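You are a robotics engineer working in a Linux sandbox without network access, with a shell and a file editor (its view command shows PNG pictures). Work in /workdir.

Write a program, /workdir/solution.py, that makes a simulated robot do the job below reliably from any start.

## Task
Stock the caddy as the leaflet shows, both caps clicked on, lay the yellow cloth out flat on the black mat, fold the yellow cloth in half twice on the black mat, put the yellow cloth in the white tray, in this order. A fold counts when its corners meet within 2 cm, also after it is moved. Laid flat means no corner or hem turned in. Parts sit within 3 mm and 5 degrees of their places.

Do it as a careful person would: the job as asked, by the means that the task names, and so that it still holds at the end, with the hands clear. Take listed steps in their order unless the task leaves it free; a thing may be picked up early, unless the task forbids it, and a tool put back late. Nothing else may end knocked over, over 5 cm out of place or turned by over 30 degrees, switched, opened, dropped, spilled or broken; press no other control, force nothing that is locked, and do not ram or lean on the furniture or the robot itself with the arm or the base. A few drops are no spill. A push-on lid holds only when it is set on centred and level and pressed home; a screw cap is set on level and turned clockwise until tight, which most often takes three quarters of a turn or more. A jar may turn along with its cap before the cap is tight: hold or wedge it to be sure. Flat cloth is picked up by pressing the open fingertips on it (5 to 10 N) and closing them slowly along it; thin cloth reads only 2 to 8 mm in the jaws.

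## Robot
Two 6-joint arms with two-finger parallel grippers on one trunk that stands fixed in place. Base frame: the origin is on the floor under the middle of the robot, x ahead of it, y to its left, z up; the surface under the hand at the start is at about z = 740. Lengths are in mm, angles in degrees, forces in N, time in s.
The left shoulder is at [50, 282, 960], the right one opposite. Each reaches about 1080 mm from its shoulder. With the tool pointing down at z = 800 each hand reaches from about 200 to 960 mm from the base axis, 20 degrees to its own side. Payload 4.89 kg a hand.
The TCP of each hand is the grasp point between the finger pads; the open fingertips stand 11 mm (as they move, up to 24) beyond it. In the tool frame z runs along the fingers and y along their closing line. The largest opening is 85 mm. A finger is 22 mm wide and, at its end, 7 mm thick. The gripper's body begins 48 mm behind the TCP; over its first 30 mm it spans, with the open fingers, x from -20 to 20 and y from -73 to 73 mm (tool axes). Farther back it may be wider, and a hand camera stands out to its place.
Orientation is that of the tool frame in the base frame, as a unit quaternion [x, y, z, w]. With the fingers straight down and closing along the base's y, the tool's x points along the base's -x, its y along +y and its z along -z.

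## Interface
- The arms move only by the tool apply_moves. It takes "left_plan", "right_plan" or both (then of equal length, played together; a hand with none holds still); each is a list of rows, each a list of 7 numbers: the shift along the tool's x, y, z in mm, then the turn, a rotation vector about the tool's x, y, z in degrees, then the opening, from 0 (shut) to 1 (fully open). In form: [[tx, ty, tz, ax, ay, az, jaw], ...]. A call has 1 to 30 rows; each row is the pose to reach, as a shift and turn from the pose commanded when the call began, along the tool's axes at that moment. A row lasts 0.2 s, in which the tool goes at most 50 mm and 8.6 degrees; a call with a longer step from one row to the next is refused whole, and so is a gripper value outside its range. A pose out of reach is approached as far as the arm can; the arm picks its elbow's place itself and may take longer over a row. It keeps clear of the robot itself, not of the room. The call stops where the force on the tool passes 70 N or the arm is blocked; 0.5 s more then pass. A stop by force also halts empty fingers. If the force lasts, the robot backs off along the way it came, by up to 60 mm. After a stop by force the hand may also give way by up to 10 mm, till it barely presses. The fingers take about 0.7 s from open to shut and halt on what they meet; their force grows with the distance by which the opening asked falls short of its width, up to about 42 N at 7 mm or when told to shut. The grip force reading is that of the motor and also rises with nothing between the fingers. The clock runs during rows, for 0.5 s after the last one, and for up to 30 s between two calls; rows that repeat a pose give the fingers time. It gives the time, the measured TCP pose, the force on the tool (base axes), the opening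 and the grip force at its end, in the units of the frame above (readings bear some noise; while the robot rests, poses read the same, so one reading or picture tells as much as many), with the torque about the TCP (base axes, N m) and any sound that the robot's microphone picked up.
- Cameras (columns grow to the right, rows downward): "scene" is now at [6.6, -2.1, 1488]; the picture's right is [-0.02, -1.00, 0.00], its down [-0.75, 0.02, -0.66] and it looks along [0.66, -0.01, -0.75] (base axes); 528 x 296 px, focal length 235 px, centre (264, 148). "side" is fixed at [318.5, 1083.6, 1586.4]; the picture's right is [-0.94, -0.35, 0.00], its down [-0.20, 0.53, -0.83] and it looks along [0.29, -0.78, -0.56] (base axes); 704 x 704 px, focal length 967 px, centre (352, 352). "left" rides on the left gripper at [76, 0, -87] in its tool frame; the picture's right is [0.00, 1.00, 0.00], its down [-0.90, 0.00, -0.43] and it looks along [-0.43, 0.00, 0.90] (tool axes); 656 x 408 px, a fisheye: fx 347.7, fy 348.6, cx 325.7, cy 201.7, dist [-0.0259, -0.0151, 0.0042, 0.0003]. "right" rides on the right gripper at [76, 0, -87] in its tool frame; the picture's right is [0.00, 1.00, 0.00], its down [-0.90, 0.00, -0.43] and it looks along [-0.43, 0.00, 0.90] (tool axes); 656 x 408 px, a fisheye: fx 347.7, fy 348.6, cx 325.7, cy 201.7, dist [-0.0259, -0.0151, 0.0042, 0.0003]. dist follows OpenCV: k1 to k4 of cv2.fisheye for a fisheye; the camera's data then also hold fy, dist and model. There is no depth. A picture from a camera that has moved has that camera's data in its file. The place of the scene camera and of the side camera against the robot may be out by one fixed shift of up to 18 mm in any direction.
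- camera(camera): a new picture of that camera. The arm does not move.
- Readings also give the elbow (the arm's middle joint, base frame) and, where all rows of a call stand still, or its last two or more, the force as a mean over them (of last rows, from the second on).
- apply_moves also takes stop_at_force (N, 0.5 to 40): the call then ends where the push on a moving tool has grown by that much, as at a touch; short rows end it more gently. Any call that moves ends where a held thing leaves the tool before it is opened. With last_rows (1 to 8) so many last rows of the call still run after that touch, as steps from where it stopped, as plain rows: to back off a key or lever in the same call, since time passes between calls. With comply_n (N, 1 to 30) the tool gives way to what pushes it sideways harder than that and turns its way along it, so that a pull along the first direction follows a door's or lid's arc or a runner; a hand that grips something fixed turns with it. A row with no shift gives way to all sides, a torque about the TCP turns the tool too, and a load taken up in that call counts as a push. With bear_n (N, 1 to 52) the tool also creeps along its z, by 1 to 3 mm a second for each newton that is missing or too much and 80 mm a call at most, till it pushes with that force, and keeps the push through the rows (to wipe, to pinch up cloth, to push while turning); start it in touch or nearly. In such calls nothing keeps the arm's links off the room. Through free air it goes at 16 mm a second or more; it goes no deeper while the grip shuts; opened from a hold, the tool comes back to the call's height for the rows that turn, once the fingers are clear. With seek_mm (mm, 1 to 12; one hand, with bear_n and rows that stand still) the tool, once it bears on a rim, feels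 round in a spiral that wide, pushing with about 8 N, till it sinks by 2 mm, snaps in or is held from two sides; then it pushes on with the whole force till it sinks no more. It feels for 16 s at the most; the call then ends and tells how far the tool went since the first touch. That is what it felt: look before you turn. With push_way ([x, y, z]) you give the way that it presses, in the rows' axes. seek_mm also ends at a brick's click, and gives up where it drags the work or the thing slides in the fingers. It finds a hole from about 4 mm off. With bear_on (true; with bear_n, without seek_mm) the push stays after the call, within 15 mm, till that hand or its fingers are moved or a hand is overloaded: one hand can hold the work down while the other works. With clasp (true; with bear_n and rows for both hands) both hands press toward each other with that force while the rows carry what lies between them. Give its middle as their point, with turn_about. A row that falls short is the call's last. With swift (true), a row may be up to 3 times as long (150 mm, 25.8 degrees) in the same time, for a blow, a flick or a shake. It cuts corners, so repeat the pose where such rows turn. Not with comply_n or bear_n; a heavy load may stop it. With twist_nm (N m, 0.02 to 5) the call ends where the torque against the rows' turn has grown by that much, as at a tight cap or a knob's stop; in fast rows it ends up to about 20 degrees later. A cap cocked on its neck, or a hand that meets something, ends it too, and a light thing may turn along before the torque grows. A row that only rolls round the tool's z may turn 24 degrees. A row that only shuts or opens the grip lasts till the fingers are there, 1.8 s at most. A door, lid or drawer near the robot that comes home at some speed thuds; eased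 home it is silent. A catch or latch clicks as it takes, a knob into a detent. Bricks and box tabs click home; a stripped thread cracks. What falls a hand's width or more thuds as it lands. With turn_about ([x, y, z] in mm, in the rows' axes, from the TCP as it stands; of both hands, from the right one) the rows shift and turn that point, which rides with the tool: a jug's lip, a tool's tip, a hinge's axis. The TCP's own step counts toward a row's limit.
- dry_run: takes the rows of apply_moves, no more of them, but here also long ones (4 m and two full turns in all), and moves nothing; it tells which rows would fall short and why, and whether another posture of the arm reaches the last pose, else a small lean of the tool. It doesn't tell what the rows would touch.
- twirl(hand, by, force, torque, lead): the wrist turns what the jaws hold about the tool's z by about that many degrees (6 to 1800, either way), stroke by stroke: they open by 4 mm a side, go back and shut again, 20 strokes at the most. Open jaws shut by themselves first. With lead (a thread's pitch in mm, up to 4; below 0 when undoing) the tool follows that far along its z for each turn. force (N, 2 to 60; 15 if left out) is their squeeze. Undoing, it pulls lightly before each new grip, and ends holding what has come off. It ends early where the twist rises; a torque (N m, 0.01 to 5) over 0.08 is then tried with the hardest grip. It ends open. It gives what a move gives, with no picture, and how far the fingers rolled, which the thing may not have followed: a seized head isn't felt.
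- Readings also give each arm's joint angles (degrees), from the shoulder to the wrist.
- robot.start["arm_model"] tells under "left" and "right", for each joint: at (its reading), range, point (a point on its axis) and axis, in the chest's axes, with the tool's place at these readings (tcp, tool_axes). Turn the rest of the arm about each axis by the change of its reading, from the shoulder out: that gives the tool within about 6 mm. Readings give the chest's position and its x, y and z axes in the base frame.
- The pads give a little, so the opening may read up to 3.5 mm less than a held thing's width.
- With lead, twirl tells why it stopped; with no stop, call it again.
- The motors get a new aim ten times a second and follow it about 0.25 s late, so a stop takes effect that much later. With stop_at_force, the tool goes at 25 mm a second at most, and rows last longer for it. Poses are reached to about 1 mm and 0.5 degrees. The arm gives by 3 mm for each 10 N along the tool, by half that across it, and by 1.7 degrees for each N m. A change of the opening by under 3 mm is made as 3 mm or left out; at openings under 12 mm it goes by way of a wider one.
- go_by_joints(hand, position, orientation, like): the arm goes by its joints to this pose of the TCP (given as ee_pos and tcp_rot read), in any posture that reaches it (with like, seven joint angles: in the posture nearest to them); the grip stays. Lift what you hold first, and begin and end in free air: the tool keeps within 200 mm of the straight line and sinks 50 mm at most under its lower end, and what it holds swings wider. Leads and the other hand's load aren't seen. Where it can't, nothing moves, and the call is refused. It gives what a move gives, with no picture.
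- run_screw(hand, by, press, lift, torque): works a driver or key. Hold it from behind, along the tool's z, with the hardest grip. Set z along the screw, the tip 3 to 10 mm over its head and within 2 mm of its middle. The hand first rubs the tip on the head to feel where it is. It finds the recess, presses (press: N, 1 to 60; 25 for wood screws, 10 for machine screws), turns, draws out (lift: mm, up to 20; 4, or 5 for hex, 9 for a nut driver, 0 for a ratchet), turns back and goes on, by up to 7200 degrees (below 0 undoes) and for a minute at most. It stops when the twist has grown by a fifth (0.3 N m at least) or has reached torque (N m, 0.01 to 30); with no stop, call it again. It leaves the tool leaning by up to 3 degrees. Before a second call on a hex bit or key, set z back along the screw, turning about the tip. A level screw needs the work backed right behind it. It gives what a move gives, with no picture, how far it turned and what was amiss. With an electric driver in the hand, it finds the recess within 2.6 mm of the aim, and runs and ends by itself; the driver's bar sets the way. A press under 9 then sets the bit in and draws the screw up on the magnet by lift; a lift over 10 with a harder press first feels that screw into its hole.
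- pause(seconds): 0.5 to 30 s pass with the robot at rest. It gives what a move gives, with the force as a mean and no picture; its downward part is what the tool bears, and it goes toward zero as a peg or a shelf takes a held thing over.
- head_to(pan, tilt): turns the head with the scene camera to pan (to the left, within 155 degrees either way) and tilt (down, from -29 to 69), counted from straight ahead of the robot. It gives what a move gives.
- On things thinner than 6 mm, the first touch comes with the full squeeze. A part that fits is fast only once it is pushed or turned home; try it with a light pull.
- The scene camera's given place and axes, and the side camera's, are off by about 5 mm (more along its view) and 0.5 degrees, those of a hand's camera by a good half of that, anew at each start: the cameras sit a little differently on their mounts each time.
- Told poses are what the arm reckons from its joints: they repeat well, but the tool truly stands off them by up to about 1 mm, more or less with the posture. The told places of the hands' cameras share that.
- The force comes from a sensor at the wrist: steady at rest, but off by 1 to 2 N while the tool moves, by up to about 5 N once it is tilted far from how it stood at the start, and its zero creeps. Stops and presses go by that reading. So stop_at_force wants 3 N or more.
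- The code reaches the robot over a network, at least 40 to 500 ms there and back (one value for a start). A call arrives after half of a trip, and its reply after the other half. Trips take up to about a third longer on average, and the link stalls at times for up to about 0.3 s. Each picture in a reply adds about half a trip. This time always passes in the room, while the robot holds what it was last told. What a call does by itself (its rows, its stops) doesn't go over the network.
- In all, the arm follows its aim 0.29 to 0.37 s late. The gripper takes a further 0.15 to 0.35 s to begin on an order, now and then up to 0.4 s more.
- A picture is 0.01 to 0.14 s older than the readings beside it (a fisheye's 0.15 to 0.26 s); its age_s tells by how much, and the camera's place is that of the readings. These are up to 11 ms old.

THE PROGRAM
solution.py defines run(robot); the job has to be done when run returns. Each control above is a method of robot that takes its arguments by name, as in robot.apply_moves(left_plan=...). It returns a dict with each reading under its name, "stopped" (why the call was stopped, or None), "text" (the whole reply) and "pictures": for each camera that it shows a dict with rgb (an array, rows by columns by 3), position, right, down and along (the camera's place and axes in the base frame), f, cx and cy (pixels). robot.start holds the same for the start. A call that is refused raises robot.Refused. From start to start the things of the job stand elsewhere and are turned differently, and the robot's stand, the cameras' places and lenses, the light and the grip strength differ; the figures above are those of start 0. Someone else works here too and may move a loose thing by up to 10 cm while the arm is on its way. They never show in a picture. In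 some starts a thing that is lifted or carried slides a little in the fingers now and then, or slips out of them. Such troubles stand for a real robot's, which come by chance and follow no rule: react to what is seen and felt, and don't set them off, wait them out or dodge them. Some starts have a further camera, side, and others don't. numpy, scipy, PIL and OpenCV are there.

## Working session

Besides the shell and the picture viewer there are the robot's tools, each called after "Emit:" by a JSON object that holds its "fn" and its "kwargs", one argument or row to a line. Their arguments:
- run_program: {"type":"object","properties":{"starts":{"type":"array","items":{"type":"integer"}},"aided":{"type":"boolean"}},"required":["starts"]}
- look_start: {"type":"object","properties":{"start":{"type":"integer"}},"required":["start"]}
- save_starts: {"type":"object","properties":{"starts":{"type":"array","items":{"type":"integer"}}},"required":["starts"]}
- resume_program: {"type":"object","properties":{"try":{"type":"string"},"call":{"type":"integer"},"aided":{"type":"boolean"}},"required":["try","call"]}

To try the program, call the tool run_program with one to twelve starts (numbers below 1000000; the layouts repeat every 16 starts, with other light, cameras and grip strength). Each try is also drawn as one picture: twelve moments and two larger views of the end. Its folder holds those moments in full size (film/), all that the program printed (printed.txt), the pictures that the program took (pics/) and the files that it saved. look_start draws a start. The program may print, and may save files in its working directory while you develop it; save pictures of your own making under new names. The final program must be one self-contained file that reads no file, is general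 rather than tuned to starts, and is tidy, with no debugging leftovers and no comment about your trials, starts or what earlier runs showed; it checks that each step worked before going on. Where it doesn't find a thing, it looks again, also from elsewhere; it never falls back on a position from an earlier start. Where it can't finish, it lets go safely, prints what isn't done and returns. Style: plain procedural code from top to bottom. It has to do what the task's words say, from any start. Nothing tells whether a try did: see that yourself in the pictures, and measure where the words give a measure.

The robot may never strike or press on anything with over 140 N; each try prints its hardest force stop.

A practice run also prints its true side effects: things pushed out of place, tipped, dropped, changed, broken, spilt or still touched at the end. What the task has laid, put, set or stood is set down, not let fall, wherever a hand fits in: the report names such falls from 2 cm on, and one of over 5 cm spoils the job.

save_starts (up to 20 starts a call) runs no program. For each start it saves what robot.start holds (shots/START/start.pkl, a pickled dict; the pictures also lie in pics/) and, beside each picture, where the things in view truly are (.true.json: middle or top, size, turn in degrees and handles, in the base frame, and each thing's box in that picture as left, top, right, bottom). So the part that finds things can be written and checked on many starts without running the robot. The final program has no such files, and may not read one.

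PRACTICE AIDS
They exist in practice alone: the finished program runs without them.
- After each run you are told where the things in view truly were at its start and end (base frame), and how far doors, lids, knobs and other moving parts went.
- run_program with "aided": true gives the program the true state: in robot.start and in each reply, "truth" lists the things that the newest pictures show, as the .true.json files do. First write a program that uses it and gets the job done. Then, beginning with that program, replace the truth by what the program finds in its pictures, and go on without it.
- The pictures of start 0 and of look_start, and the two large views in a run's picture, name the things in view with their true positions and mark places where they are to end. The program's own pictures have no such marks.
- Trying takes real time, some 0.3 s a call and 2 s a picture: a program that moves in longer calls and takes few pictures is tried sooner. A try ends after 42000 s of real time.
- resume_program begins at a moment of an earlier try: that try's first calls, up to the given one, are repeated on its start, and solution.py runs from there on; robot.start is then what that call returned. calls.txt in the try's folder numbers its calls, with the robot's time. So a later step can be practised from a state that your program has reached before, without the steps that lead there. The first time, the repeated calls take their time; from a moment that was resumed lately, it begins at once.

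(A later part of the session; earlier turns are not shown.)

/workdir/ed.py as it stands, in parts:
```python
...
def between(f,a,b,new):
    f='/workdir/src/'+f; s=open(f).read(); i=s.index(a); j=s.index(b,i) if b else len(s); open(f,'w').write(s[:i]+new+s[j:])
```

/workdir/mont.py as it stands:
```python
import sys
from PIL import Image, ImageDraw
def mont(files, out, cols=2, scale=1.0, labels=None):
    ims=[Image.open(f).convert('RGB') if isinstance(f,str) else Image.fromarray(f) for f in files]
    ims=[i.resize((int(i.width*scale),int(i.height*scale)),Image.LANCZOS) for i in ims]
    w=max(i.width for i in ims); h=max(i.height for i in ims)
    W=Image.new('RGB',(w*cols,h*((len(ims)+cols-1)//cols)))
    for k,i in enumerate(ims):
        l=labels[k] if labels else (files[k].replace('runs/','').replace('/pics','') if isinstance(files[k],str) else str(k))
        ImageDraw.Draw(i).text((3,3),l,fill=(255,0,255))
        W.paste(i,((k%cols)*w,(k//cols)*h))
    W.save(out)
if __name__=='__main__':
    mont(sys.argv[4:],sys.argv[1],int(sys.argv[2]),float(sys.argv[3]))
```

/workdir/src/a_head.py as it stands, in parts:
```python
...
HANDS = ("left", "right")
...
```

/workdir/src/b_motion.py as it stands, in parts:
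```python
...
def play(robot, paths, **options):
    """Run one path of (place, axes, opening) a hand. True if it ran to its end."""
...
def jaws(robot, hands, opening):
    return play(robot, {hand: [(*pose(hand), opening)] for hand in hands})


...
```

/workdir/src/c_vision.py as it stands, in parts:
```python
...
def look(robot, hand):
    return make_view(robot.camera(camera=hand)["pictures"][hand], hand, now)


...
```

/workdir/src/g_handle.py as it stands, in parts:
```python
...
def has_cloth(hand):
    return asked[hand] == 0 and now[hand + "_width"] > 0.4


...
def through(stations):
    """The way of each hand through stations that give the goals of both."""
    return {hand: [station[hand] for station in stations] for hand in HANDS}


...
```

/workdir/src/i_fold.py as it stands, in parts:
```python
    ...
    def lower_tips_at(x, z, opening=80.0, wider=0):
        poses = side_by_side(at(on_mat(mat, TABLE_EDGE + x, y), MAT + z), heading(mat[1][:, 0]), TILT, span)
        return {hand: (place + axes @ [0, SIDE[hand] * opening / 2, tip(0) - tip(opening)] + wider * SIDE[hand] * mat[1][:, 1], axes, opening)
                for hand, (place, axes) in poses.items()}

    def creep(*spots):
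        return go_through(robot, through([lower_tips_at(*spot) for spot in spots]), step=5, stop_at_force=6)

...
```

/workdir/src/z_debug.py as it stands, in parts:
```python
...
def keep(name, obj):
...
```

```bash
cd /workdir && cat src/i_fold.py src/x_main.py src/z_debug.py x_cloth.py x_lib.py x_e1.py
```

```text
# ---------------------------------------------------------------- taking the cloth at the table's edge
# A pinch from above would crease the hems and could miss a layer, so the jaws take all layers by their faces.

TABLE_EDGE = -MAT_HALF[0] - 10  # in the mat's frame
OVERHANG = 24.0
TILT = 35.0  # how far the hands lean toward the robot to get under it
TOW_POINT = 46.0  # how far inside its leading side the cloth is pressed when it is towed


def side_by_side(middle, yaw, lean, span=100.0):
    """Poses of both hands back to back, with their fingertips either side of a point, leaning back from yaw."""
    left = at(toward(yaw + 90), 0)
    poses = {}
    for hand, side in SIDE.items():
        axes = turn(-lean * left) @ tips_at(middle, yaw - 90 * side, max(16 - span / 10, -6) * side * left[:2])[1]
        poses[hand] = middle + span / 2 * side * left - axes[:, 2] * tip(0), axes
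    return poses


def cramped(poses):
    """Whether a wrist would come too near to its own shoulder."""
    return any(length((place - 265 * axes[:, 2])[:2] - ARM_BASE[hand]) < 292 for hand, (place, axes) in poses.items())


def lane_of(mat):
    """The stretch of the table's edge, in the mat's frame, at which the cloth is taken."""
    roomy = [y for y in range(-70, 131, 5)
             if not cramped(side_by_side(at(on_mat(mat, TABLE_EDGE - OVERHANG, y), MAT), heading(mat[1][:, 0]), TILT))]
    if not roomy:
        raise Stuck("there is no room for the hands at the table's edge")
    return roomy[0], min(roomy[-1], roomy[0] + 80)


def tow(robot, outline, tracks, opening=50.0):
    """Press the fingertips on the cloth and slide it, all its layers as one, through each hand's places and yaws."""
    grips = {hand: (place - opening / 2 * toward(yaw + 90), toward(yaw + 90), yaw) for hand, ((place, yaw), *_) in tracks.items()}
    if not (hover(robot, grips, opening, 0) and still_there(look(robot, "right"), outline, grips["right"][0])):
        return False
    press_cloth(robot, grips, 6)
    ways = {hand: [(at(place, pose(hand)[0][2]), down(yaw)) for place, yaw in track[1:]] for hand, track in tracks.items()}
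    return go_through(robot, ways, step=14, settle=1, bear_n=6)


def tow_to_edge(robot, room, outline, quad):
    """Turn the quad's first side toward the robot and bring it over the table's edge. True if the hands got there.

    Limp cloth follows only where it is pressed: the open cloth at both near corners, the folded strip at both ends.
    """
    mat, (width, extent) = room["mat"], sides_of(quad)[:2]
    first = heading(quad[0] - quad[1]) - 90
    by, reach = wrap(heading(mat[1][:, 0]) - first), extent / 2 - TOW_POINT
    if width > 220:
        spots, drift = {"left": (-reach, 100, 0), "right": (-reach, -100, 0)}, 0
    elif extent > 220:
        spots, drift = {"left": (reach, 0, -180), "right": (-reach, 0, 0)}, -by
    else:
        spots, drift = {"right": (-reach, 0, 0)}, by
    x, y = in_mat(mat, quad.mean(0))
    back, aside = x - (TABLE_EDGE - OVERHANG + extent / 2), np.clip(y + drift, *room["lane"]) - y
    course = [(on_mat(mat, x - back * t ** 2, y + aside * t * (2 - t)), first + by * t) for t in np.linspace(0, 1, 10)]
    return tow(robot, outline, {hand: [(middle + ahead * toward(yaw) + left * toward(yaw + 90), yaw + twist) for middle, yaw in course]
                                for hand, (ahead, left, twist) in spots.items()})


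def take_by_faces(robot, mat, outline, quad):
    """Get a finger of each hand under the overhang, raise it and shut the jaws on it. True if both hands then hold it."""
    y, span = in_mat(mat, quad[:2].mean(0))[1], max(100, min(sides_of(quad)[0] - 2 * V["face"], 2 * sides_of(quad)[0] - 200))

    def lower_tips_at(x, z, opening=80.0, wider=0):
        poses = side_by_side(at(on_mat(mat, TABLE_EDGE + x, y), MAT + z), heading(mat[1][:, 0]), TILT, span)
        return {hand: (place + axes @ [0, SIDE[hand] * opening / 2, tip(0) - tip(opening)] + wider * SIDE[hand] * mat[1][:, 1], axes, opening)
                for hand, (place, axes) in poses.items()}

    def creep(*spots):
        return go_through(robot, through([lower_tips_at(*spot) for spot in spots]), step=5, stop_at_force=6)

    rise(robot, HANDS, 900)
    if not (go_through(robot, through([lower_tips_at(80, 110, wider=40), lower_tips_at(-32, 25)]))
            and still_there(look(robot, "right"), outline, quad[1])):
        return False
    if not creep((-28, -20)):
        return False
    creep((-26, -34), (-5, -34))
    keep("shot", [look(robot, hand) for hand in HANDS])
    if not creep((-8, -24), (-7, -10), (-5, 2), (4, 11)):
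        creep((-32, 25))
        return False
    keep("shot", [look(robot, hand) for hand in HANDS])
    play(robot, through([lower_tips_at(4, 11, opening) for opening in [*np.linspace(72, 12, 9), 0, 0, 0, 0]]))
    keep("shot", [look(robot, hand) for hand in HANDS])
    return all(has_cloth(hand) for hand in HANDS)


def side_to_take(mat, outline):
    """The cloth's corners, beginning with the side to take: the near one, or the right one if a fresh fold lies near."""
    quad = quad_toward(outline, mat[1][:2, 0])
    width, extent = sides_of(quad)[:2]
    fresh_fold = extent < 220 and (width > 220 or in_mat(mat, quad[0])[0] > TABLE_EDGE + 60)
    return np.roll(quad, -1, 0) if fresh_fold else quad


def take_at_edge(robot, room, outline):
    """Bring a side of the cloth over the table's edge and take it. Gives where the cloth's corners lay, or None."""
    mat = room["mat"]
    quad = side_to_take(mat, outline)
    width, extent = sides_of(quad).reshape(2, 2).mean(0)
    for _ in range(5):
        # An overhang droops and a creased hem stands up, so the corners of that side are reckoned from the other two.
        quad[:2] = quad[:1:-1] + (extent if extent < 220 else CLOTH + 5) * unit(quad[:2].sum(0) - quad[2:].sum(0))
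        overhang = TABLE_EDGE - in_mat(mat, quad[:2])[:, 0]
        trace("edge", overhang, in_mat(mat, quad[:2].mean(0))[1], room["lane"])
        if overhang.min() < OVERHANG - 8 or overhang.max() > OVERHANG + 12:
            if not tow_to_edge(robot, room, outline, quad):
                break
        elif take_by_faces(robot, mat, outline, quad):
            return quad
        outline = stand_back(robot, mat)
        quad = quad_toward(outline, mat[1][:2, 0])
        if abs(sides_of(quad)[2] - width) > 20:
            break
    return None


# ---------------------------------------------------------------- folding and putting away

def fold_in_half(robot, room, outline):
    """One side goes over onto the opposite one."""
    quad = take_at_edge(robot, room, outline)
    if quad is None:
        return
    mat, way = room["mat"], unit(quad[2:].sum(0) - quad[:2].sum(0))
    start = on_mat(mat, TABLE_EDGE, in_mat(mat, quad[:2].mean(0))[1])
    end = start + (2 * (quad.mean(0) - start) @ way - V["short"]) * way
    first = heading(mat[1][:, 0])
    last = 2 * heading(way) - first
    stations = []
    for a in np.linspace(0.35, np.pi, 9):
        point, share = at((start + end - np.cos(a) * (end - start)) / 2, MAT + 10 + 70 * np.sin(a)), ramp(a, 0.7, 2.6)
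        stations.append(side_by_side(point, first + share * (last - first), TILT - share * (TILT + V["lean"]), span_now()))
    if carry(robot, through(stations), step=25, ease=2, settle=1):
        keep("shot", [look(robot, hand) for hand in HANDS])
        jaws(robot, HANDS, 45)
        keep("shot", [look(robot, hand) for hand in HANDS])


def over_tray(tray, x, z):
    """Poses of both hands over the tray. They lean toward the robot, which lengthens their reach, as far as there is room."""
    yaw = heading(tray[1][:, 0])
    lean = next((lean for lean in (25, 20, 15, 10, 5) if not cramped(side_by_side(at(on_mat(tray, -70, 0), MAT), yaw, lean))), 0)
    return side_by_side(at(on_mat(tray, x, 0), MAT + z), yaw, lean)


def hang_over_tray(robot, room):
    """Lift the cloth and bring it over the tray, wherever that is by then. True if it hangs there."""
    mat = room["mat"]
    held = (fingertips("left") + fingertips("right")) / 2
    lift = [side_by_side(held + mat[1] @ [x, 0, z], heading(mat[1][:, 0]), lean) for x, z, lean in ((25, 70, 25), (100, 175, 15))]
    if not carry(robot, through(lift), step=25, ease=3):
        return False
    keep("shot", [look(robot, hand) for hand in HANDS])
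    for _ in range(3):
        if not carry(robot, through([over_tray(room["tray"], 30, 185)]), step=25, ease=4, settle=2):
            return False
        before = room["tray"]
        room["tray"] = tray_in([look(robot, hand) for hand in HANDS], before[0][:2]) or before
        if length(room["tray"][0] - before[0]) < 15:
            break
    return True


def put_away(robot, room, outline):
    """Take the folded cloth by its hems, let it hang, and lay it into the tray with its crease first."""
    room["tray"] = find_tray(robot, room["mat"])
    if take_at_edge(robot, room, outline) is not None and hang_over_tray(robot, room):
        laying = [over_tray(room["tray"], x, z) for x, z in ((74, 160), (74, 120), (8, 82), (-25, 44), (-37, 14))]
        if carry(robot, through(laying), step=15, ease=3):
            jaws(robot, HANDS, 36)
            away = [room["tray"][1] @ [x, 0, z] for x, z in ((-20, 3), (-30, 30), (-10, 90))]
            go_through(robot, {hand: [(pose(hand)[0] + step,) for step in away] for hand in HANDS}, step=10)


def in_tray(tray, outline):
    return outside_box(in_mat(tray, outline), TRAY_HALF, TRAY_HALF).max() < -1


def fold_and_put_away(robot, mat, caddy):
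    """Each step is judged by how the cloth lies after it. After a spoilt one the cloth is laid out afresh."""
    lane = lane_of(mat)
    room = dict(mat=mat, caddy=caddy, tray=find_tray(robot, mat), lane=lane, middle=(np.clip(620 - mat[0][0], -60, 25), lane[0] + 20))
    outline, folds = see_cloth(robot, mat), 0
    for _ in range(24):
        if folds == 0:
            outline = spread_cloth(robot, room, outline)
        trace("DO", ["fold1", "fold2", "tray"][folds])
        if folds < 2:
            fold_in_half(robot, room, outline)
        else:
            put_away(robot, room, outline)
        outline = stand_back(robot, mat)
        if folds < 2 and lies_folded(outline, folds + 1) and on_the_mat(mat, outline):
            folds += 1
        elif not (folds and lies_folded(outline, folds)):
            folds = 0
        elif in_tray(room["tray"], outline):
            return
    raise Stuck("the cloth could not be folded and put in the tray")


def run(robot):
    note(robot.start)
    for hand in HANDS:
        asked[hand], mount[hand] = FULL, np.zeros(6)
    try:
        park(robot, ["right"])
        mat = find_mat(robot, "left")
        caddy = stock_caddy(robot, mat)
        park(robot, ["left"])
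        find_mat(robot, "right")
        fold_and_put_away(robot, mat, caddy)
        park(robot, HANDS)
        print("Done.")
    except (Stuck, robot.Refused) as trouble:
        print("Not done:", trouble)


import pickle as _pk, time as _time, sys as _sys
np.set_printoptions(precision=2, suppress=True, linewidth=220)
_log = []
_n = [0]
_C = []
def _w(*a):
    with open('log.txt', 'a') as f: f.write(' '.join('%.2f' % x if isinstance(x, (float, np.floating)) else str(x).replace('\n', '') for x in a) + '\n')
def trace(*a): _w('  #', *a)
def keep(name, obj):
    if name == 'outline' and _C:
        c = np.array(_C[0]['own_corners']); _w('  # TRUE', c.astype(int).tolist(), _C[0]['lies_open'], _C[0]['top_z'], 'CENTRE', *((obj[1].min(0) + obj[1].max(0)) / 2 if obj[1] is not None else (0, 0)), 'gaps', sorted(round(float(length(c[i] - c[j]))) for i in range(4) for j in range(i)))
    if name == 'outline' and obj[1] is not None:
        views, o = obj; c = (o.min(0) + o.max(0)) / 2; g = at(plan_grid(c - 230, c + 230, 1.0)[:460, :460], MAT + 2)
        w = [shown(v, g) * unit(v['position'] - g)[..., 2] ** 16 + 1e-12 for v in views]
        im = (sum(a[..., None] * sample(v['rgb'], project(v, g)) for a, v in zip(w, views)) / sum(w)[..., None]).astype(np.uint8)
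        for p in o[::3]: cv2.circle(im, tuple(np.round(p - c + 230).astype(int)[::-1].tolist()), 0, (255, 0, 0), -1)
        cv2.imwrite('o%03d.png' % _n[0], im[::-1, ::-1, ::-1])
_T0 = _time.time()
LIMIT = 2700
class _Spy:
    def __init__(self, robot): self.r = robot; self.start = robot.start; self.Refused = robot.Refused; self.T = {}
    def __getattr__(self, name):
        f = getattr(self.r, name)
        def call(**k):
            if _time.time() - _T0 > LIMIT: raise Stuck('time')
            t0 = _time.time(); r = f(**k); _n[0] += 1
            fr = _sys._getframe(1); names = []
            while fr and fr.f_code.co_name != 'run': names.append(fr.f_code.co_name); fr = fr.f_back
            who = '/'.join([n for n in names if n not in ('play', 'go_all', 'go', 'look', 'look_from')][:2][::-1])
            if name == 'camera':
                p = r['pictures'][k['camera']]
                _pk.dump((dict(p, rgb=None), r.get('truth'), {a: b for a, b in now.items() if a not in ('pictures', 'arm_model')}, dict(mount), dict(neutral)), open('%03d_%s.pkl' % (_n[0], k['camera']), 'wb'))
                new = []
                for t in r.get('truth') or []:
                    if t['name'] == 'yellow cloth': _C[:] = [t]; v = (np.array(t['own_corners']).astype(int).tolist(), t['lies_open'], t['top_z'])
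                    elif 'tilt' in t: v = ([int(x) for x in t['centre']], t['tilt'])
                    else: continue
                    if self.T.get(t['name']) != v: new.append((t['name'], *v))
                    self.T[t['name']] = v
                _w(_n[0], 'CAM', k['camera'], who, *new)
            elif name != 'dry_run':
                hs = [h for h in HANDS if h + '_plan' in k] or HANDS
                _w(_n[0], who, len(k.get(hs[0] + '_plan', [])), 't%.0f' % r['time_s'], '%.0fs' % (_time.time() - t0),
                   *['%s %s F%s w%s g%.0f' % (h[0], r[h + '_ee_pos'], [round(x) for x in r[h + '_force']], r[h + '_width'], r[h + '_finger_force']) for h in hs],
                   (r['stopped'] or '')[11:75], r.get('heard', ''), *[a[:40] for a in r if 'approached' in a or 'meet' in a])
            return r
        return call
_run = run
def run(robot):
    t0 = _time.time()
    _run(_Spy(robot))
    _w('real time', _time.time() - t0)
V = dict(tip=58, margin=30, short=7, lean=15, face=26)
_run0 = run
def run(robot):
    rng = np.random.default_rng(int(robot.start["pictures"]["scene"]["rgb"].sum()))
    for k, opts in {"margin": (36, 60), "face": (13, 48)}.items():
        V[k] = opts[rng.integers(len(opts))]
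        trace("V", k, V[k])
    _run0(robot)
V = dict(tip=58, margin=30, short=7, lean=15, face=26)
def begin(robot):
    note(robot.start)
    T = {t["name"]: t for t in robot.camera(camera="scene")["truth"]}
    m, yaw, ml, mr, nl, nr = min(SETUP, key=lambda s: length(np.array(s[0]) - T["black mat"]["top"][:2]))
    for hand in HANDS:
        asked[hand] = min(now[hand + "_width"], FULL) if now[hand + "_width"] > 11 else 0
    mount.update(left=np.array(ml), right=np.array(mr)); neutral.update(left=np.array(nl), right=np.array(nr))
    mat = [np.array([*m, 742.]), turn(UP * yaw)]
    caddy = (np.array(T["cleaning caddy"]["centre"]), turn(UP * T["cleaning caddy"]["yaw"]))
    t = T["white tray"]
    return dict(mat=mat, caddy=caddy, tray=(np.array(t.get("top", t.get("centre"))), turn(UP * wrap(t["yaw"], 90))), lane=lane_of(mat), middle=(np.clip(620 - mat[0][0], -60, 25), lane_of(mat)[0] + 20))

def truth(robot, cam="right"):
    T = {t["name"]: t for t in robot.camera(camera=cam)["truth"]}
    return np.array(T["yellow cloth"]["own_corners"]) if "yellow cloth" in T else None

def peek(robot, what, hand="left"):
    T = {t["name"]: t for t in robot.camera(camera=hand)["truth"]}
    if "yellow cloth" in T:
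        c = np.array(T["yellow cloth"]["own_corners"]); trace("REL", what, c[1, :2].astype(int).tolist(), (c - [*c[1, :2], 743]).astype(int).tolist())

def nudge(robot, hand, place, by, force=5, opening=0):
    way = unit(by)
    grip = (np.array(place, float), left_of(way), wrap(heading(way), 180))
    hover(robot, {hand: grip}, opening, 0)
    play(robot, {hand: [(*pose(hand), opening)] * 9}, bear_n=force)
    p, a = pose(hand)
    play(robot, {hand: [(p + at(by, 0) * s, a, opening) for s in (.2, .4, .6, .8, 1, 1)]}, bear_n=force)
    rise(robot, [hand], 830, step=15)
def run(robot):
    room = begin(robot)
    outline = see_cloth(robot, room["mat"])
    for folds in range(3):
        trace("DO", ["fold1", "fold2", "tray"][folds])
        (fold_in_half if folds < 2 else put_away)(robot, room, outline)
        outline = stand_back(robot, room["mat"])
        if not lies_folded(outline, min(folds + 1, 2)): break
    trace("in tray", in_tray(room["tray"], outline))
```

```bash
cd /workdir && cat t17.py && python3 t17.py 058 && ls runs | tail -15 && cat rs.sh lg.sh ex.py
```

```text
import sys,re,glob,numpy as np
for d in sorted(glob.glob('runs/%s_*'%sys.argv[1])):
    L=open(d+'/log.txt').read().splitlines(); do=None; k=0
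    M=[l for l in L if l.startswith('  # mat')][0]
    m=np.array(list(map(float,re.findall(r'\[([^]]*)\]',M)[0].split()))); yaw=np.radians(float(M.split(']')[1].split()[0])); R=np.array([[np.cos(yaw),-np.sin(yaw),0],[np.sin(yaw),np.cos(yaw),0],[0,0,1]])
    get=lambda l:(np.array(eval(l[l.index('[['):l.index(']]')+2]))-m)@R+[239,0,-1]
    f=lambda v:','.join('%d'%round(x) for x in v)
    for l in L:
        if '# TRUE' in l: prev=get(l)
        if '# DO' in l:
            do=l.split()[2]; k+=do=='fold1'
            if do=='fold1' and k==1:
                o=np.argsort(prev[:,0]); near=sorted(o[:2],key=lambda i:-prev[i,1]); far=sorted(o[2:],key=lambda i:-prev[i,1]); print('\n'+d[14:],'z0',f(prev[near+far,2]),end=' ')
        if k==1 and do=='fold1' and 'yellow cloth' in l and 'CAM left' in l:
            c=get(l[l.index('yellow cloth'):])
            print('|',*[f(c[i]-(c[j]*[0,1,0] if 'faces' in l else c[j])) for i,j in zip(near,far)],end=' ')
        if k==1 and '# folded?' in l:
            print('\n   ',do,*[f(prev[i]-prev[j]) for i,j in zip(near,far)] if do=='fold1' else [f(prev[i]-prev[far[0]]) for i in (near[0],near[1],far[1])],re.sub(r'\s+',' ',re.sub(r'\.\d*','',l[11:])),end='')

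195 z0 9,11,9,7 | -3,3,30 -10,-4,27 | -9,1,29 -12,-1,25 | -11,0,17 -11,0,19 | -4,1,1 -7,-2,-1 
    fold1 -5,3,2 -7,-2,-1  1 [-4 -1 7 7] 4 6
    fold2 1,3,2 4,11,5 0,3,5  2 [-12 5 5 6 ] 5 7
    fold2 1,3,2 4,11,5 0,3,5  1 [ -12 5 -136 -135 ] 5 7
196 z0 7,0,0,0 | 0,3,30 -16,9,20 | 31,-5,3 -14,8,26 | -31,-6,4 -28,3,33 | -33,-6,3 -10,1,13 
    fold1 -32,-6,3 -8,1,9  1 [-2 -1 3 7] 3 4
    fold2 -4,30,4 3,14,5 -3,2,18  2 [-1 -0 3 4] 4 5
    tray 29,2,3 8,7,3 11,8,32  2 [-4 -2 -1 0] 7 3
197 z0 14,4,15,3 | -4,-1,23 -2,10,32 | -6,-2,21 -2,20,22 | -23,-2,5 -20,22,20 | -10,-2,2 -6,19,8 
    fold1 -10,-2,2 -6,19,8  1 [-4 -0 5 6] 3 5
    fold2 -1,3,2 -2,9,10 -5,1,16  2 [-2 1 2 8] 3 4
    tray 3,1,2 11,1,9 -4,12,11  2 [-4 -3 3 4] 7 10
198 z0 11,2,8,0 | 10,-34,38 -2,2,27 | -9,-42,27 -8,9,28 | -18,-39,27 -21,12,30 | -2,-26,8 -7,5,11 
    fold1 1,-20,-6 -7,5,11  1 [-9 -0 5 9] 4 2
    fold2 -10,0,0 -1,8,0 -2,5,13  2 [-7 0 1 7] 3 4
    tray 1,8,1 7,1,1 -4,13,14  2 [-6 -3 -0 1 ] 11 9
200 z0 10,0,4,2 | -3,-10,32 -9,3,22 | 35,-24,18 -18,6,10 
    fold1 -170,-36,3 -86,13,3  1 [42 58 0 6] 11 14
201 z0 0,16,0,2 | -20,-4,-17 -24,10,6 | -22,-6,17 5,10,36 | -20,-5,24 -12,12,36 | -23,-2,35 -13,13,34 | -6,0,14 3,14,6 
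    fold1 -5,0,11 2,8,0  1 [-3 -2 3 6 ] 3 4
    fold2 4,4,8 -143,79,4 -10,2,4  2 [ 0 0 4 10 ] 7 9
    tray 2,-4,8 57,152,5 -23,37,-31  2 [-6 -2 3 13 ] 4 5
    tray -2,-4,11 73,143,13 -16,53,-42  2 [-8 -3 1 13] 5 3
    tray 2,-4,7 80,140,4 -32,48,11  2 [-8 2 12 18] 20 24
203 z0 12,0,0,0 | -20,-8,1 -17,-3,-16 | 12,-20,34 -1,0,32 | -1,-24,20 -8,3,28 | -29,-18,19 -18,9,31 | -13,-10,6 0,4,13 
    fold1 -15,-8,2 2,5,6  1 [-2 0 4 12 ] 3 4
    fold2 -11,16,1 0,-5,3 -1,-3,10  2 [-0 0 2 6 ] 3 4
    tray 15,13,2 -6,-1,4 -4,2,9  2 [-9 -1 1 2] 6 4
205 z0 1,4,2,3 | -12,1,27 -9,12,34 | -16,0,21 -15,14,33 | -14,-6,27 -21,9,32 | 0,-6,2 -6,4,3 
    fold1 0,-6,2 -6,5,2  1 [-17 3 -1 16] 10 7055_start180
056_start180
057_start180
058_start192
058_start193
058_start194
058_start195
058_start196
058_start197
058_start198
058_start200
058_start201
058_start203
058_start205
058_start206
#!/bin/bash
# summary of the last N resume runs
A=""
for d in $(ls runs | tail -${1:-1}); do echo "== $d"
awk '/^[0-9]/{n=$1} /TRUE/{sub(/# TRUE/,n)} {print}' runs/$d/log.txt | grep -E "${2:-gaps|# [eDi]|# folded|faces 13|approached|left the|passed|meet|real}" | grep -v see_cloth | sed -E "s/\('(cleaning|screen|dusting|swab|spray|battery|bit|pick|leaflet|black|teal|white)[^)]*\) ?//g; s/\('yellow cloth', //; s/, /,/g; s/\.[0-9]+([], )])/\1/g; s/ +/ /g; s/take_at_edge.//; s/CENTRE [^ ]* [^ ]* //" | cut -c1-140
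A="$A $d"
done
python3 - $A <<'P'
import sys,glob,cv2,numpy as np
from mont import mont
ims=[];lab=[]
for d in sys.argv[1:]:
    for f in sorted(glob.glob('runs/%s/o*.png'%d)):
        im=cv2.imread(f)[45:-45,45:-45,::-1]; ims.append(np.uint8(np.clip(im*(215/np.percentile(im[...,0],93)),0,255))); lab.append(d[9:]+':'+f[-7:-4])
mont(ims,'v/a.png',7,0.55,lab)
P
#!/bin/bash
# lg.sh dir from to [pattern]
awk -v a=$2 -v b=$3 '/^[0-9]/{n=$1} n>=a&&n<=b' runs/$1/log.txt | grep -E "${4:-yellow|#|jaws|left the|real}" | sed -E "s/\('(cleaning|screen|dusting|swab|spray|battery|bit|pick|leaflet|black|teal)[^)]*\) ?//g; s/\('yellow cloth', //; s/, /,/g; s/\.[0-9]([],])/\1/g" | cut -c1-150
from dev import *
import os
d=sys.argv[1]; ims=[];lab=[]
for a in sys.argv[3:]:
    dd,n=(a.split(':') if ':' in a else (d,a))
    if '_' not in dd: dd=d.split('_')[0]+'_start'+dd
    if n[0]=='o':
        im=cv2.imread('runs/%s/o%03d.png'%(dd,int(n[1:])))[45:-45,45:-45,::-1]; im=np.uint8(np.clip(im*(215/np.percentile(im[...,0],90)),0,255)); im=cv2.resize(im,(300,300),interpolation=cv2.INTER_AREA)
    else:
        v=view(dd,int(n)); im=v['rgb'][60:360,175:475].astype(float); im=np.uint8(np.clip((im/255)**.7*270,0,255))
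    ims.append(im); lab.append(a)
mont(ims,'v/a.png',int(sys.argv[2]),1.0,lab)
```

```bash
cd /workdir && python3 - <<'P'
from ed import *
between('i_fold.py','    if not creep((-8, -24), (-7, -10), (-5, 2), (4, 11)):','    return all(has_cloth(hand) for hand in HANDS)\n\n\ndef side_to_take','''    raising = [(np.interp(opening, [12, 20, 44, 80], [-5, -7, -8, -5]), np.interp(opening, [12, 44, 80], [-2, -20, -34]), opening)
               for opening in np.linspace(76, 12, 17)]
    if not play(robot, through([lower_tips_at(*spot) for spot in raising]), stop_at_force=8):
        jaws(robot, HANDS, 50)
        creep((-32, 25))
        return False
    keep("shot", [look(robot, hand) for hand in HANDS])
    play(robot, through([lower_tips_at(-1, 4, 0)] * 5))
    keep("shot", [look(robot, hand) for hand in HANDS])
''')
P
cat ed.py; sed -n 62,100p src/i_fold.py; cat mk.py; grep -h "# V" runs/058_start{196,197,198,200,201,203}/log.txt | tr '\n' ' '
```

```text
def sub(f,a,b,n=1):
    f='/workdir/src/'+f if '/' not in f else f
    s=open(f).read(); assert s.count(a)>=1,(f,a); open(f,'w').write(s.replace(a,b) if n==0 else s.replace(a,b,n))
def between(f,a,b,new):
    f='/workdir/src/'+f; s=open(f).read(); i=s.index(a); j=s.index(b,i) if b else len(s); open(f,'w').write(s[:i]+new+s[j:])
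    course = [(on_mat(mat, x - back * t ** 2, y + aside * t * (2 - t)), first + by * t) for t in np.linspace(0, 1, 10)]
    return tow(robot, outline, {hand: [(middle + ahead * toward(yaw) + left * toward(yaw + 90), yaw + twist) for middle, yaw in course]
                                for hand, (ahead, left, twist) in spots.items()})


def take_by_faces(robot, mat, outline, quad):
    """Get a finger of each hand under the overhang, raise it and shut the jaws on it. True if both hands then hold it."""
    y, span = in_mat(mat, quad[:2].mean(0))[1], max(100, min(sides_of(quad)[0] - 2 * V["face"], 2 * sides_of(quad)[0] - 200))

    def lower_tips_at(x, z, opening=80.0, wider=0):
        poses = side_by_side(at(on_mat(mat, TABLE_EDGE + x, y), MAT + z), heading(mat[1][:, 0]), TILT, span)
        return {hand: (place + axes @ [0, SIDE[hand] * opening / 2, tip(0) - tip(opening)] + wider * SIDE[hand] * mat[1][:, 1], axes, opening)
                for hand, (place, axes) in poses.items()}

    def creep(*spots):
        return go_through(robot, through([lower_tips_at(*spot) for spot in spots]), step=5, stop_at_force=6)

    rise(robot, HANDS, 900)
    if not (go_through(robot, through([lower_tips_at(80, 110, wider=40), lower_tips_at(-32, 25)]))
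            and still_there(look(robot, "right"), outline, quad[1])):
        return False
    if not creep((-28, -20)):
        return False
    creep((-26, -34), (-5, -34))
    keep("shot", [look(robot, hand) for hand in HANDS])
    raising = [(np.interp(opening, [12, 20, 44, 80], [-5, -7, -8, -5]), np.interp(opening, [12, 44, 80], [-2, -20, -34]), opening)
               for opening in np.linspace(76, 12, 17)]
    if not play(robot, through([lower_tips_at(*spot) for spot in raising]), stop_at_force=8):
        jaws(robot, HANDS, 50)
        creep((-32, 25))
        return False
    keep("shot", [look(robot, hand) for hand in HANDS])
    play(robot, through([lower_tips_at(-1, 4, 0)] * 5))
    keep("shot", [look(robot, hand) for hand in HANDS])
    return all(has_cloth(hand) for hand in HANDS)


def side_to_take(mat, outline):
    """The cloth's corners, beginning with the side to take: the near one, or the right one if a fresh fold lies near."""
import sys,re,subprocess,glob
run,x=sys.argv[1:3]; S=[]
for d in glob.glob('runs/%s*'%run):
    L=[l for l in open(d+'/log.txt') if l.startswith('  # mat')]
    P=[[list(map(float,g.split())) for g in re.findall(r'\[([^]]*)\]',l)] for l in L]
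    if len(L)>1: S.append((P[0][0][:2],float(L[0].split(']')[1].split()[0]),P[0][1],P[1][1],P[0][2],P[1][2]))
open('x_tmp.py','w').write(open('x_lib.py').read()+'\nSETUP = %r\n'%(S,)+open(x).read())
subprocess.run(['python3','build.py','x_tmp.py'])
  # V margin 60   # V face 48   # V margin 36   # V face 48   # V margin 36   # V face 13   # V margin 36   # V face 48   # V margin 36   # V face 48   # V margin 60   # V face 13 
```

```bash
cd /workdir && sed -i '1s/.*/V = dict(tip=58, margin=36, short=7, lean=15, face=13)/' x_lib.py && python3 mk.py 058 x_e1.py && python3 fake.py | tail -2
```

```text
1753 lines
True
121
```

Emit:
{"fn": "resume_program", "kwargs": {
  "try": "058_start196",
  "call": 306,
  "aided": true
}}

```text
start 196: the program ran to its end; ended at 812 s after 86 calls; force stops 0; side effects: none; picture: runs/059_start196/film.png
truly, at the start (base frame, mm): cleaning caddy middle [605.0, 376.0, 756.0], turned -113.0 degrees; screen spray middle [434.0, 412.0, 792.0], turned 98.0 degrees; dusting brush middle [440.0, 339.0, 787.0], turned 55.0 degrees; swab tube middle [496.0, 359.0, 773.0], turned -36.0 degrees; spray cap middle [350.0, 437.0, 754.0], turned -151.0 degrees; swab tube top middle [504.0, 408.0, 750.0], turned -60.0 degrees; yellow cloth middle [838.0, -318.0, 760.0], its own corners [[835.0, -335.0, 741.0], [942.0, -280.0, 742.0], [858.0, -372.0, 768.0], [723.0, -353.0, 741.0]], 22% lying open; black mat top [584.0, 41.0, 742.0], turned -86.0 degrees; white tray top [540.0, -329.0, 744.0], turned -86.0 degrees; white tray middle [540.0, -329.0, 752.0], turned -86.0 degrees; bit packet middle [622.0, -503.0, 748.0], turned 0.0 degrees; pick tin middle [717.0, -496.0, 748.0], turned -86.0 degrees; battery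 packet middle [503.0, -512.0, 748.0], turned 7.0 degrees; leaflet middle [937.0, 81.0, 873.0], turned -85.0 degrees
truly, at the end (base frame, mm): cleaning caddy middle [605.0, 376.0, 756.0], turned -113.0 degrees; screen spray middle [624.0, 419.0, 797.0], turned 92.0 degrees; dusting brush middle [604.0, 373.0, 793.0], turned 70.0 degrees; swab tube middle [587.0, 333.0, 779.0], turned -39.0 degrees; spray cap middle [624.0, 419.0, 840.0], turned -156.0 degrees; swab tube top middle [587.0, 333.0, 813.0], turned -65.0 degrees; yellow cloth middle [544.0, 52.0, 747.0], its own corners [[601.0, -14.0, 743.0], [639.0, -9.0, 743.0], [628.0, -10.0, 749.0], [605.0, -6.0, 743.0]], 29% lying open; black mat top [584.0, 41.0, 742.0], turned -86.0 degrees; white tray top [540.0, -329.0, 744.0], turned -86.0 degrees; leaflet middle [937.0, 81.0, 873.0], turned -85.0 degrees
truly, parts that move: teal kit box inner wall turns from 90 (shut) to 0 (open) degrees: -0 at the start, -0 to -0 on the way, -0 at the end; teal kit box right front ear turns from 90 (shut) to 0 (open) degrees: -0 at the start, -0 to -0 on the way, -0 at the end; teal kit box wall top turns from 90 (shut) to 0 (open) degrees: -0 at the start, -0 to -0 on the way, -0 at the end; teal kit box left front ear turns from 90 (shut) to 0 (open) degrees: -0 at the start, -0 to -0 on the way, -0 at the end
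```

Emit:
{"fn": "resume_program", "kwargs": {
  "try": "058_start198",
  "call": 271,
  "aided": true
}}

```text
start 198: the program ran to its end; ended at 902 s after 138 calls; force stops 0; side effects: none; picture: runs/060_start198/film.png
truly, at the start (base frame, mm): cleaning caddy middle [575.0, 273.0, 758.0], turned 92.0 degrees; screen spray middle [444.0, 349.0, 792.0], turned -5.0 degrees; dusting brush middle [384.0, 336.0, 787.0], turned -24.0 degrees; swab tube middle [483.0, 403.0, 773.0], turned 154.0 degrees; spray cap middle [559.0, 406.0, 754.0], turned 136.0 degrees; swab tube top middle [789.0, 355.0, 750.0], turned 104.0 degrees; yellow cloth middle [755.0, -411.0, 769.0], its own corners [[744.0, -405.0, 741.0], [828.0, -366.0, 744.0], [693.0, -391.0, 748.0], [647.0, -396.0, 742.0]], 20% lying open; black mat top [558.0, -3.0, 742.0], turned -97.0 degrees; white tray top [445.0, -357.0, 744.0], turned -97.0 degrees; white tray middle [445.0, -357.0, 752.0], turned -97.0 degrees; pick tin middle [587.0, -555.0, 748.0], turned -97.0 degrees; bit packet middle [493.0, -544.0, 748.0], turned -11.0 degrees; battery packet middle [374.0, -529.0, 748.0], turned -4.0 degrees; leaflet middle [912.0, -9.0, 873.0], turned -99.0 degrees
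truly, at the end (base frame, mm): cleaning caddy middle [575.0, 273.0, 758.0], turned 92.0 degrees; screen spray middle [578.0, 227.0, 800.0], turned 46.0 degrees; dusting brush middle [575.0, 276.0, 794.0], turned -24.0 degrees; swab tube middle [574.0, 320.0, 780.0], turned 154.0 degrees; spray cap middle [578.0, 228.0, 842.0], turned 137.0 degrees; swab tube top middle [574.0, 320.0, 813.0], turned 104.0 degrees; yellow cloth middle [427.0, -343.0, 749.0], its own corners [[364.0, -400.0, 745.0], [367.0, -406.0, 745.0], [376.0, -430.0, 745.0], [345.0, -409.0, 757.0]], 29% lying open; black mat top [558.0, -3.0, 742.0], turned -97.0 degrees; white tray top [445.0, -357.0, 744.0], turned -97.0 degrees; leaflet middle [912.0, -9.0, 873.0], turned -99.0 degrees
truly, parts that move: teal kit box inner wall turns from 90 (shut) to 0 (open) degrees: -0 at the start, -0 to -0 on the way, -0 at the end; teal kit box wall top turns from 90 (shut) to 0 (open) degrees: -0 at the start, -0 to -0 on the way, -0 at the end; teal kit box front wall turns from 90 (shut) to 0 (open) degrees: -0 at the start, -0 to -0 on the way, -0 at the end; teal kit box left front ear turns from 90 (shut) to 0 (open) degrees: -0 at the start, -0 to -0 on the way, -0 at the end
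```

Emit:
{"fn": "resume_program", "kwargs": {
  "try": "058_start200",
  "call": 242,
  "aided": true
}}

```text
start 200: the program ran to its end; ended at 685 s after 85 calls; force stops 0; side effects: none; picture: runs/061_start200/film.png
truly, at the start (base frame, mm): cleaning caddy middle [664.0, 370.0, 758.0], turned -174.0 degrees; screen spray middle [504.0, 373.0, 792.0], turned -68.0 degrees; dusting brush middle [439.0, 490.0, 787.0], turned -144.0 degrees; swab tube middle [437.0, 438.0, 773.0], turned 3.0 degrees; spray cap middle [390.0, 396.0, 754.0], turned 176.0 degrees; swab tube top middle [689.0, 496.0, 750.0], turned -33.0 degrees; yellow cloth middle [835.0, -195.0, 763.0], its own corners [[826.0, -211.0, 741.0], [935.0, -186.0, 741.0], [865.0, -206.0, 800.0], [724.0, -208.0, 741.0]], 22% lying open; black mat top [595.0, 105.0, 742.0], turned -84.0 degrees; white tray top [563.0, -265.0, 744.0], turned -84.0 degrees; white tray middle [563.0, -265.0, 752.0], turned -84.0 degrees; bit packet middle [650.0, -437.0, 748.0], turned 2.0 degrees; battery packet middle [531.0, -449.0, 748.0], turned 9.0 degrees; pick tin middle [745.0, -428.0, 748.0], turned -84.0 degrees
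truly, at the end (base frame, mm): cleaning caddy middle [665.0, 370.0, 758.0], turned -174.0 degrees; screen spray middle [712.0, 376.0, 799.0], turned -68.0 degrees; dusting brush middle [662.0, 372.0, 794.0], turned 158.0 degrees; swab tube middle [618.0, 366.0, 781.0], turned -2.0 degrees; spray cap middle [712.0, 379.0, 842.0], turned 174.0 degrees; swab tube top middle [618.0, 368.0, 814.0], turned -35.0 degrees; yellow cloth middle [557.0, 106.0, 747.0], its own corners [[621.0, 49.0, 744.0], [641.0, 47.0, 747.0], [661.0, 54.0, 743.0], [610.0, 37.0, 743.0]], 28% lying open; black mat top [595.0, 105.0, 742.0], turned -84.0 degrees; white tray top [563.0, -265.0, 744.0], turned -84.0 degrees; leaflet middle [951.0, 165.0, 873.0], turned -83.0 degrees
truly, parts that move: teal kit box right front ear turns from 90 (shut) to 0 (open) degrees: -0 at the start, -0 to -0 on the way, -0 at the end; teal kit box inner wall turns from 90 (shut) to 0 (open) degrees: -0 at the start, -0 to -0 on the way, -0 at the end; teal kit box wall top turns from 90 (shut) to 0 (open) degrees: -0 at the start, -0 to -0 on the way, -0 at the end; teal kit box front wall turns from 90 (shut) to 0 (open) degrees: -0 at the start, -0 to -0 on the way, -0 at the end; teal kit box left front ear turns from 90 (shut) to 0 (open) degrees: -0 at the start, -0 to -0 on the way, -0 at the end
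```

Emit:
{"fn": "resume_program", "kwargs": {
  "try": "058_start203",
  "call": 323,
  "aided": true
}}

```text
start 203: the program ran to its end; ended at 716 s after 77 calls; force stops 0; side effects: none; picture: runs/062_start203/film.png
truly, at the start (base frame, mm): cleaning caddy middle [624.0, 347.0, 758.0], turned -39.0 degrees; screen spray middle [757.0, 410.0, 792.0], turned 102.0 degrees; dusting brush middle [837.0, 482.0, 787.0], turned 87.0 degrees; swab tube middle [496.0, 387.0, 773.0], turned -35.0 degrees; spray cap middle [579.0, 457.0, 754.0], turned 111.0 degrees; swab tube top middle [524.0, 451.0, 750.0], turned 31.0 degrees; yellow cloth middle [916.0, -341.0, 761.0], its own corners [[905.0, -341.0, 741.0], [1033.0, -357.0, 742.0], [865.0, -395.0, 768.0], [814.0, -316.0, 741.0]], 22% lying open; black mat top [692.0, 84.0, 742.0], turned -90.0 degrees; white tray top [624.0, -281.0, 744.0], turned -90.0 degrees; white tray middle [624.0, -281.0, 752.0], turned -90.0 degrees; battery packet middle [575.0, -462.0, 748.0], turned 3.0 degrees
truly, at the end (base frame, mm): cleaning caddy middle [624.0, 347.0, 758.0], turned -39.0 degrees; screen spray middle [588.0, 378.0, 798.0], turned 102.0 degrees; dusting brush middle [625.0, 347.0, 794.0], turned 87.0 degrees; swab tube middle [660.0, 318.0, 781.0], turned -35.0 degrees; spray cap middle [588.0, 379.0, 841.0], turned -58.0 degrees; swab tube top middle [660.0, 319.0, 815.0], turned -173.0 degrees; yellow cloth middle [652.0, 93.0, 747.0], its own corners [[707.0, 25.0, 743.0], [721.0, 24.0, 764.0], [736.0, 21.0, 744.0], [709.0, 30.0, 744.0]], 28% lying open; black mat top [692.0, 84.0, 742.0], turned -90.0 degrees; white tray top [624.0, -281.0, 744.0], turned -90.0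 degrees; leaflet middle [1044.0, 153.0, 873.0], turned -92.0 degrees
truly, parts that move: teal kit box right front ear turns from 90 (shut) to 0 (open) degrees: -0 at the start, -0 to -0 on the way, -0 at the end; teal kit box inner wall turns from 90 (shut) to 0 (open) degrees: -0 at the start, -0 to -0 on the way, -0 at the end; teal kit box wall top turns from 90 (shut) to 0 (open) degrees: -0 at the start, -0 to -0 on the way, -0 at the end; teal kit box front wall turns from 90 (shut) to 0 (open) degrees: -0 at the start, -0 to -0 on the way, -0 at the end; teal kit box left front ear turns from 90 (shut) to 0 (open) degrees: -0 at the start, -0 to -0 on the way, -0 at the end
```

```bash
cd /workdir && ./rs.sh 4 'gaps|# [eDi]|# folded|faces 5 |approached|left the|passed|meet|real'; for r in 059 060 061 062; do python3 t17.py $r; done
```

```text
== 059_start196
 5 [[460,122,750],[473,-168,743],[763,-159,743],[746,133,743]] 0 755 gaps [286,290,290,292,406,413]
 # DO fold1
 # edge [-117 -110] -55 (-70,10)
 21 [[319,109,742],[344,-179,729],[633,-163,743],[609,127,743]] 1 753 gaps [289,290,291,291,405,415]
 # edge [21 19] -58 (-70,10)
31 take_by_faces 5 t718 4s l [324,95,765] F[-3,-1,0] w2 g23 r [343,-166,765] F[2,1,0] w2 g23 
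 45 [[610,126,743],[625,-163,751],[628,-164,743],[606,126,743]] 0 755 gaps [4,9,289,290,291,291]
 # folded? 1 [-1 -0 4 8] 3 4.79
 # DO fold2
 # edge [-122 -268] -207 (-70,10)
 62 [[619,-14,743],[328,-40,740],[335,-43,726],[620,-9,743]] 0 755 gaps [5,16,286,288,292,294]
 # edge [22 20] 5 (-70,10)
72 take_by_faces 5 t792 6s l [325,81,765] F[-1,-1,0] w3 g9 r [333,-24,765] F[1,0,0] w10 g23 
 86 [[601,-14,743],[639,-9,743],[628,-10,749],[605,-6,743]] 0 759 gaps [9,13,24,28,34,38]
 # folded? 2 [ 0 3 12 17] 3 4.71
 # in tray False
real time 192.50
== 060_start198
 5 [[741,91,751],[450,108,754],[435,-186,745],[727,-203,743]] 1 755 gaps [292,293,294,295,413,417]
 # DO fold1
 # edge [-117 -134] -51 (-70,10)
 17 [[601,100,752],[309,132,741],[284,-159,729],[571,-193,743]] 1 752 gaps [289,292,294,295,410,417]
 # edge [24 19] -43 (-70,10)
27 take_by_faces 5 t674 4s l [315,116,765] F[3,1,0] w2 g5 r [284,-147,766] F[1,2,1] w1 g43 
 41 [[599,101,745],[597,103,745],[568,-188,751],[566,-194,743]] 0 758 gaps [3,10,291,293,297,299]
 # folded? 1 [-4 -1 8 9] 4 3.40
 # DO fold2
 # edge [-128 -272] -184 (-70,10)
 53 [[582,-63,744],[584,-61,745],[294,-35,738],[292,-34,728]] 0 757 gaps [3,10,289,291,292,294]
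 # edge [23 22] 6 (-70,10)
63 take_by_faces 5 t751 6s l [312,87,766] F[3,0,0] w10 g43 r [300,-17,766] F[1,1,2] w4 g15 
 77 [[573,-58,744],[570,-60,745],[598,-61,743],[590,-62,754]] 0 758 gaps [4,14,20,22,25,28]
 # folded? 2 [-1 4 8 11] 2 4.01
 # DO tray
 # edge [-130 -287] -58 (-70,10)
 95 [[300,-103,740],[298,-100,741],[299,-127,740],[283,-111,751]] 0 760 gaps [4,21,22,24,25,27]
 # edge [21 8 ] -75 (-70,10)
 111 [[293,-98,734],[292,-95,734],[292,-121,733],[272,-103,740]] 0 760 gaps [3,22,22,23,26,28]
 # edge [22 18] -70 (-70,10)
121 take_by_faces 5 t867 18s l [304,17,766] F[2,-2,2] w4 g26 r [289,-101,765] F[1,3,0] w12 g37 
 138 [[364,-400,745],[367,-406,745],[376,-430,745],[345,-409,757]] 0 764 gaps [7,24,25,26,32,39]
 # folded? 2 [-4 3 8 16 ] 15 16.30
 # in tray True
real time 494.98
== 061_start200
 5 [[751,202,747],[756,-94,745],[472,-99,743],[461,187,753]] 0 754 gaps [284,286,290,296,407,410]
 # DO fold1
 # edge [-111 -92] -46 (-70,5)
 21 [[618,201,747],[646,-93,746],[358,-119,737],[326,163,742]] 0 751 gaps [284,289,295,295,410,412]
 # edge [21 17] -57 (-70,5)
31 take_by_faces 5 t579 4s l [335,153,765] F[1,-2,-3] w1 g33 r [361,-111,765] F[0,0,-1] w1 g33 
 45 [[616,200,747],[643,-94,748],[650,-88,751],[617,195,748]] 0 758 gaps [5,10,285,290,290,295]
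 # folded? 1 [-2 0 4 8] 4 6.04
 # DO fold2
 # edge [-127 -272] -202 (-70,5)
 61 [[636,47,747],[346,9,736],[348,5,740],[631,45,747]] 0 755 gaps [5,6,286,287,291,293]
 # edge [23 20 ] -0 (-70,5)
71 take_by_faces 5 t662 9s l [336,131,765] F[0,-2,0] w2 g10 r [347,26,765] F[0,0,-2] w2 g32 
 85 [[621,49,744],[641,47,747],[661,54,743],[610,37,743]] 0 763 gaps [16,20,22,33,40,54]
 # folded? 2 [ 2 3. 8 23] 5 7.22
 # in tray False
real time 248.14
== 062_start203
 5 [[774,185,743],[776,-109,743],[483,-110,743],[489,177,755]] 0 756 gaps [285,287,293,294,405,414]
 # DO fold1
 # edge [-31 -32] -51 (-70,10)
 17 [[718,187,743],[724,-107,743],[433,-112,728],[429,176,741]] 0 751 gaps [288,289,291,294,409,413]
 # edge [24 20] -52 (-70,10)
27 take_by_faces 5 t635 5s l [435,162,766] F[-1,0,1] w1 g31 r [437,-103,765] F[2,2,-1] w1 g31 
 41 [[718,185,743],[721,-109,743],[728,-104,747],[711,187,744]] 0 755 gaps [7,9,289,292,294,296]
 # folded? 1 [-3 2 6 11] 5 7.32
 # DO fold2
 # edge [-125 -269] -191 (-70,10)
 53 [[722,23,743],[436,18,723],[433,12,736],[724,30,744]] 0 754 gaps [7,15,287,289,289,292]
 # edge [23 21] 5 (-70,10)
63 take_by_faces 5 t697 8s l [435,140,765] F[0,0,1] w4 g7 r [436,34,765] F[3,1,0] w9 g30 
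 77 [[707,25,743],[721,24,764],[736,21,744],[709,30,744]] 0 768 gaps [5,24,25,25,28,29]
 # folded? 2 [-4 6 14. 14] 7 6.15
 # in tray False
real time 209.66Traceback (most recent call last):
  File "/workdir/t17.py", line 4, in <module>
    M=[l for l in L if l.startswith('  # mat')][0]
      ~~~~~~~~~~~~~~~~~~~~~~~~~~~~~~~~~~~~~~~~~^^^
IndexError: list index out of range
Traceback (most recent call last):
  File "/workdir/t17.py", line 4, in <module>
    M=[l for l in L if l.startswith('  # mat')][0]
      ~~~~~~~~~~~~~~~~~~~~~~~~~~~~~~~~~~~~~~~~~^^^
IndexError: list index out of range
Traceback (most recent call last):
  File "/workdir/t17.py", line 4, in <module>
    M=[l for l in L if l.startswith('  # mat')][0]
      ~~~~~~~~~~~~~~~~~~~~~~~~~~~~~~~~~~~~~~~~~^^^
IndexError: list index out of range
Traceback (most recent call last):
  File "/workdir/t17.py", line 4, in <module>
    M=[l for l in L if l.startswith('  # mat')][0]
      ~~~~~~~~~~~~~~~~~~~~~~~~~~~~~~~~~~~~~~~~~^^^
IndexError: list index out of range
```

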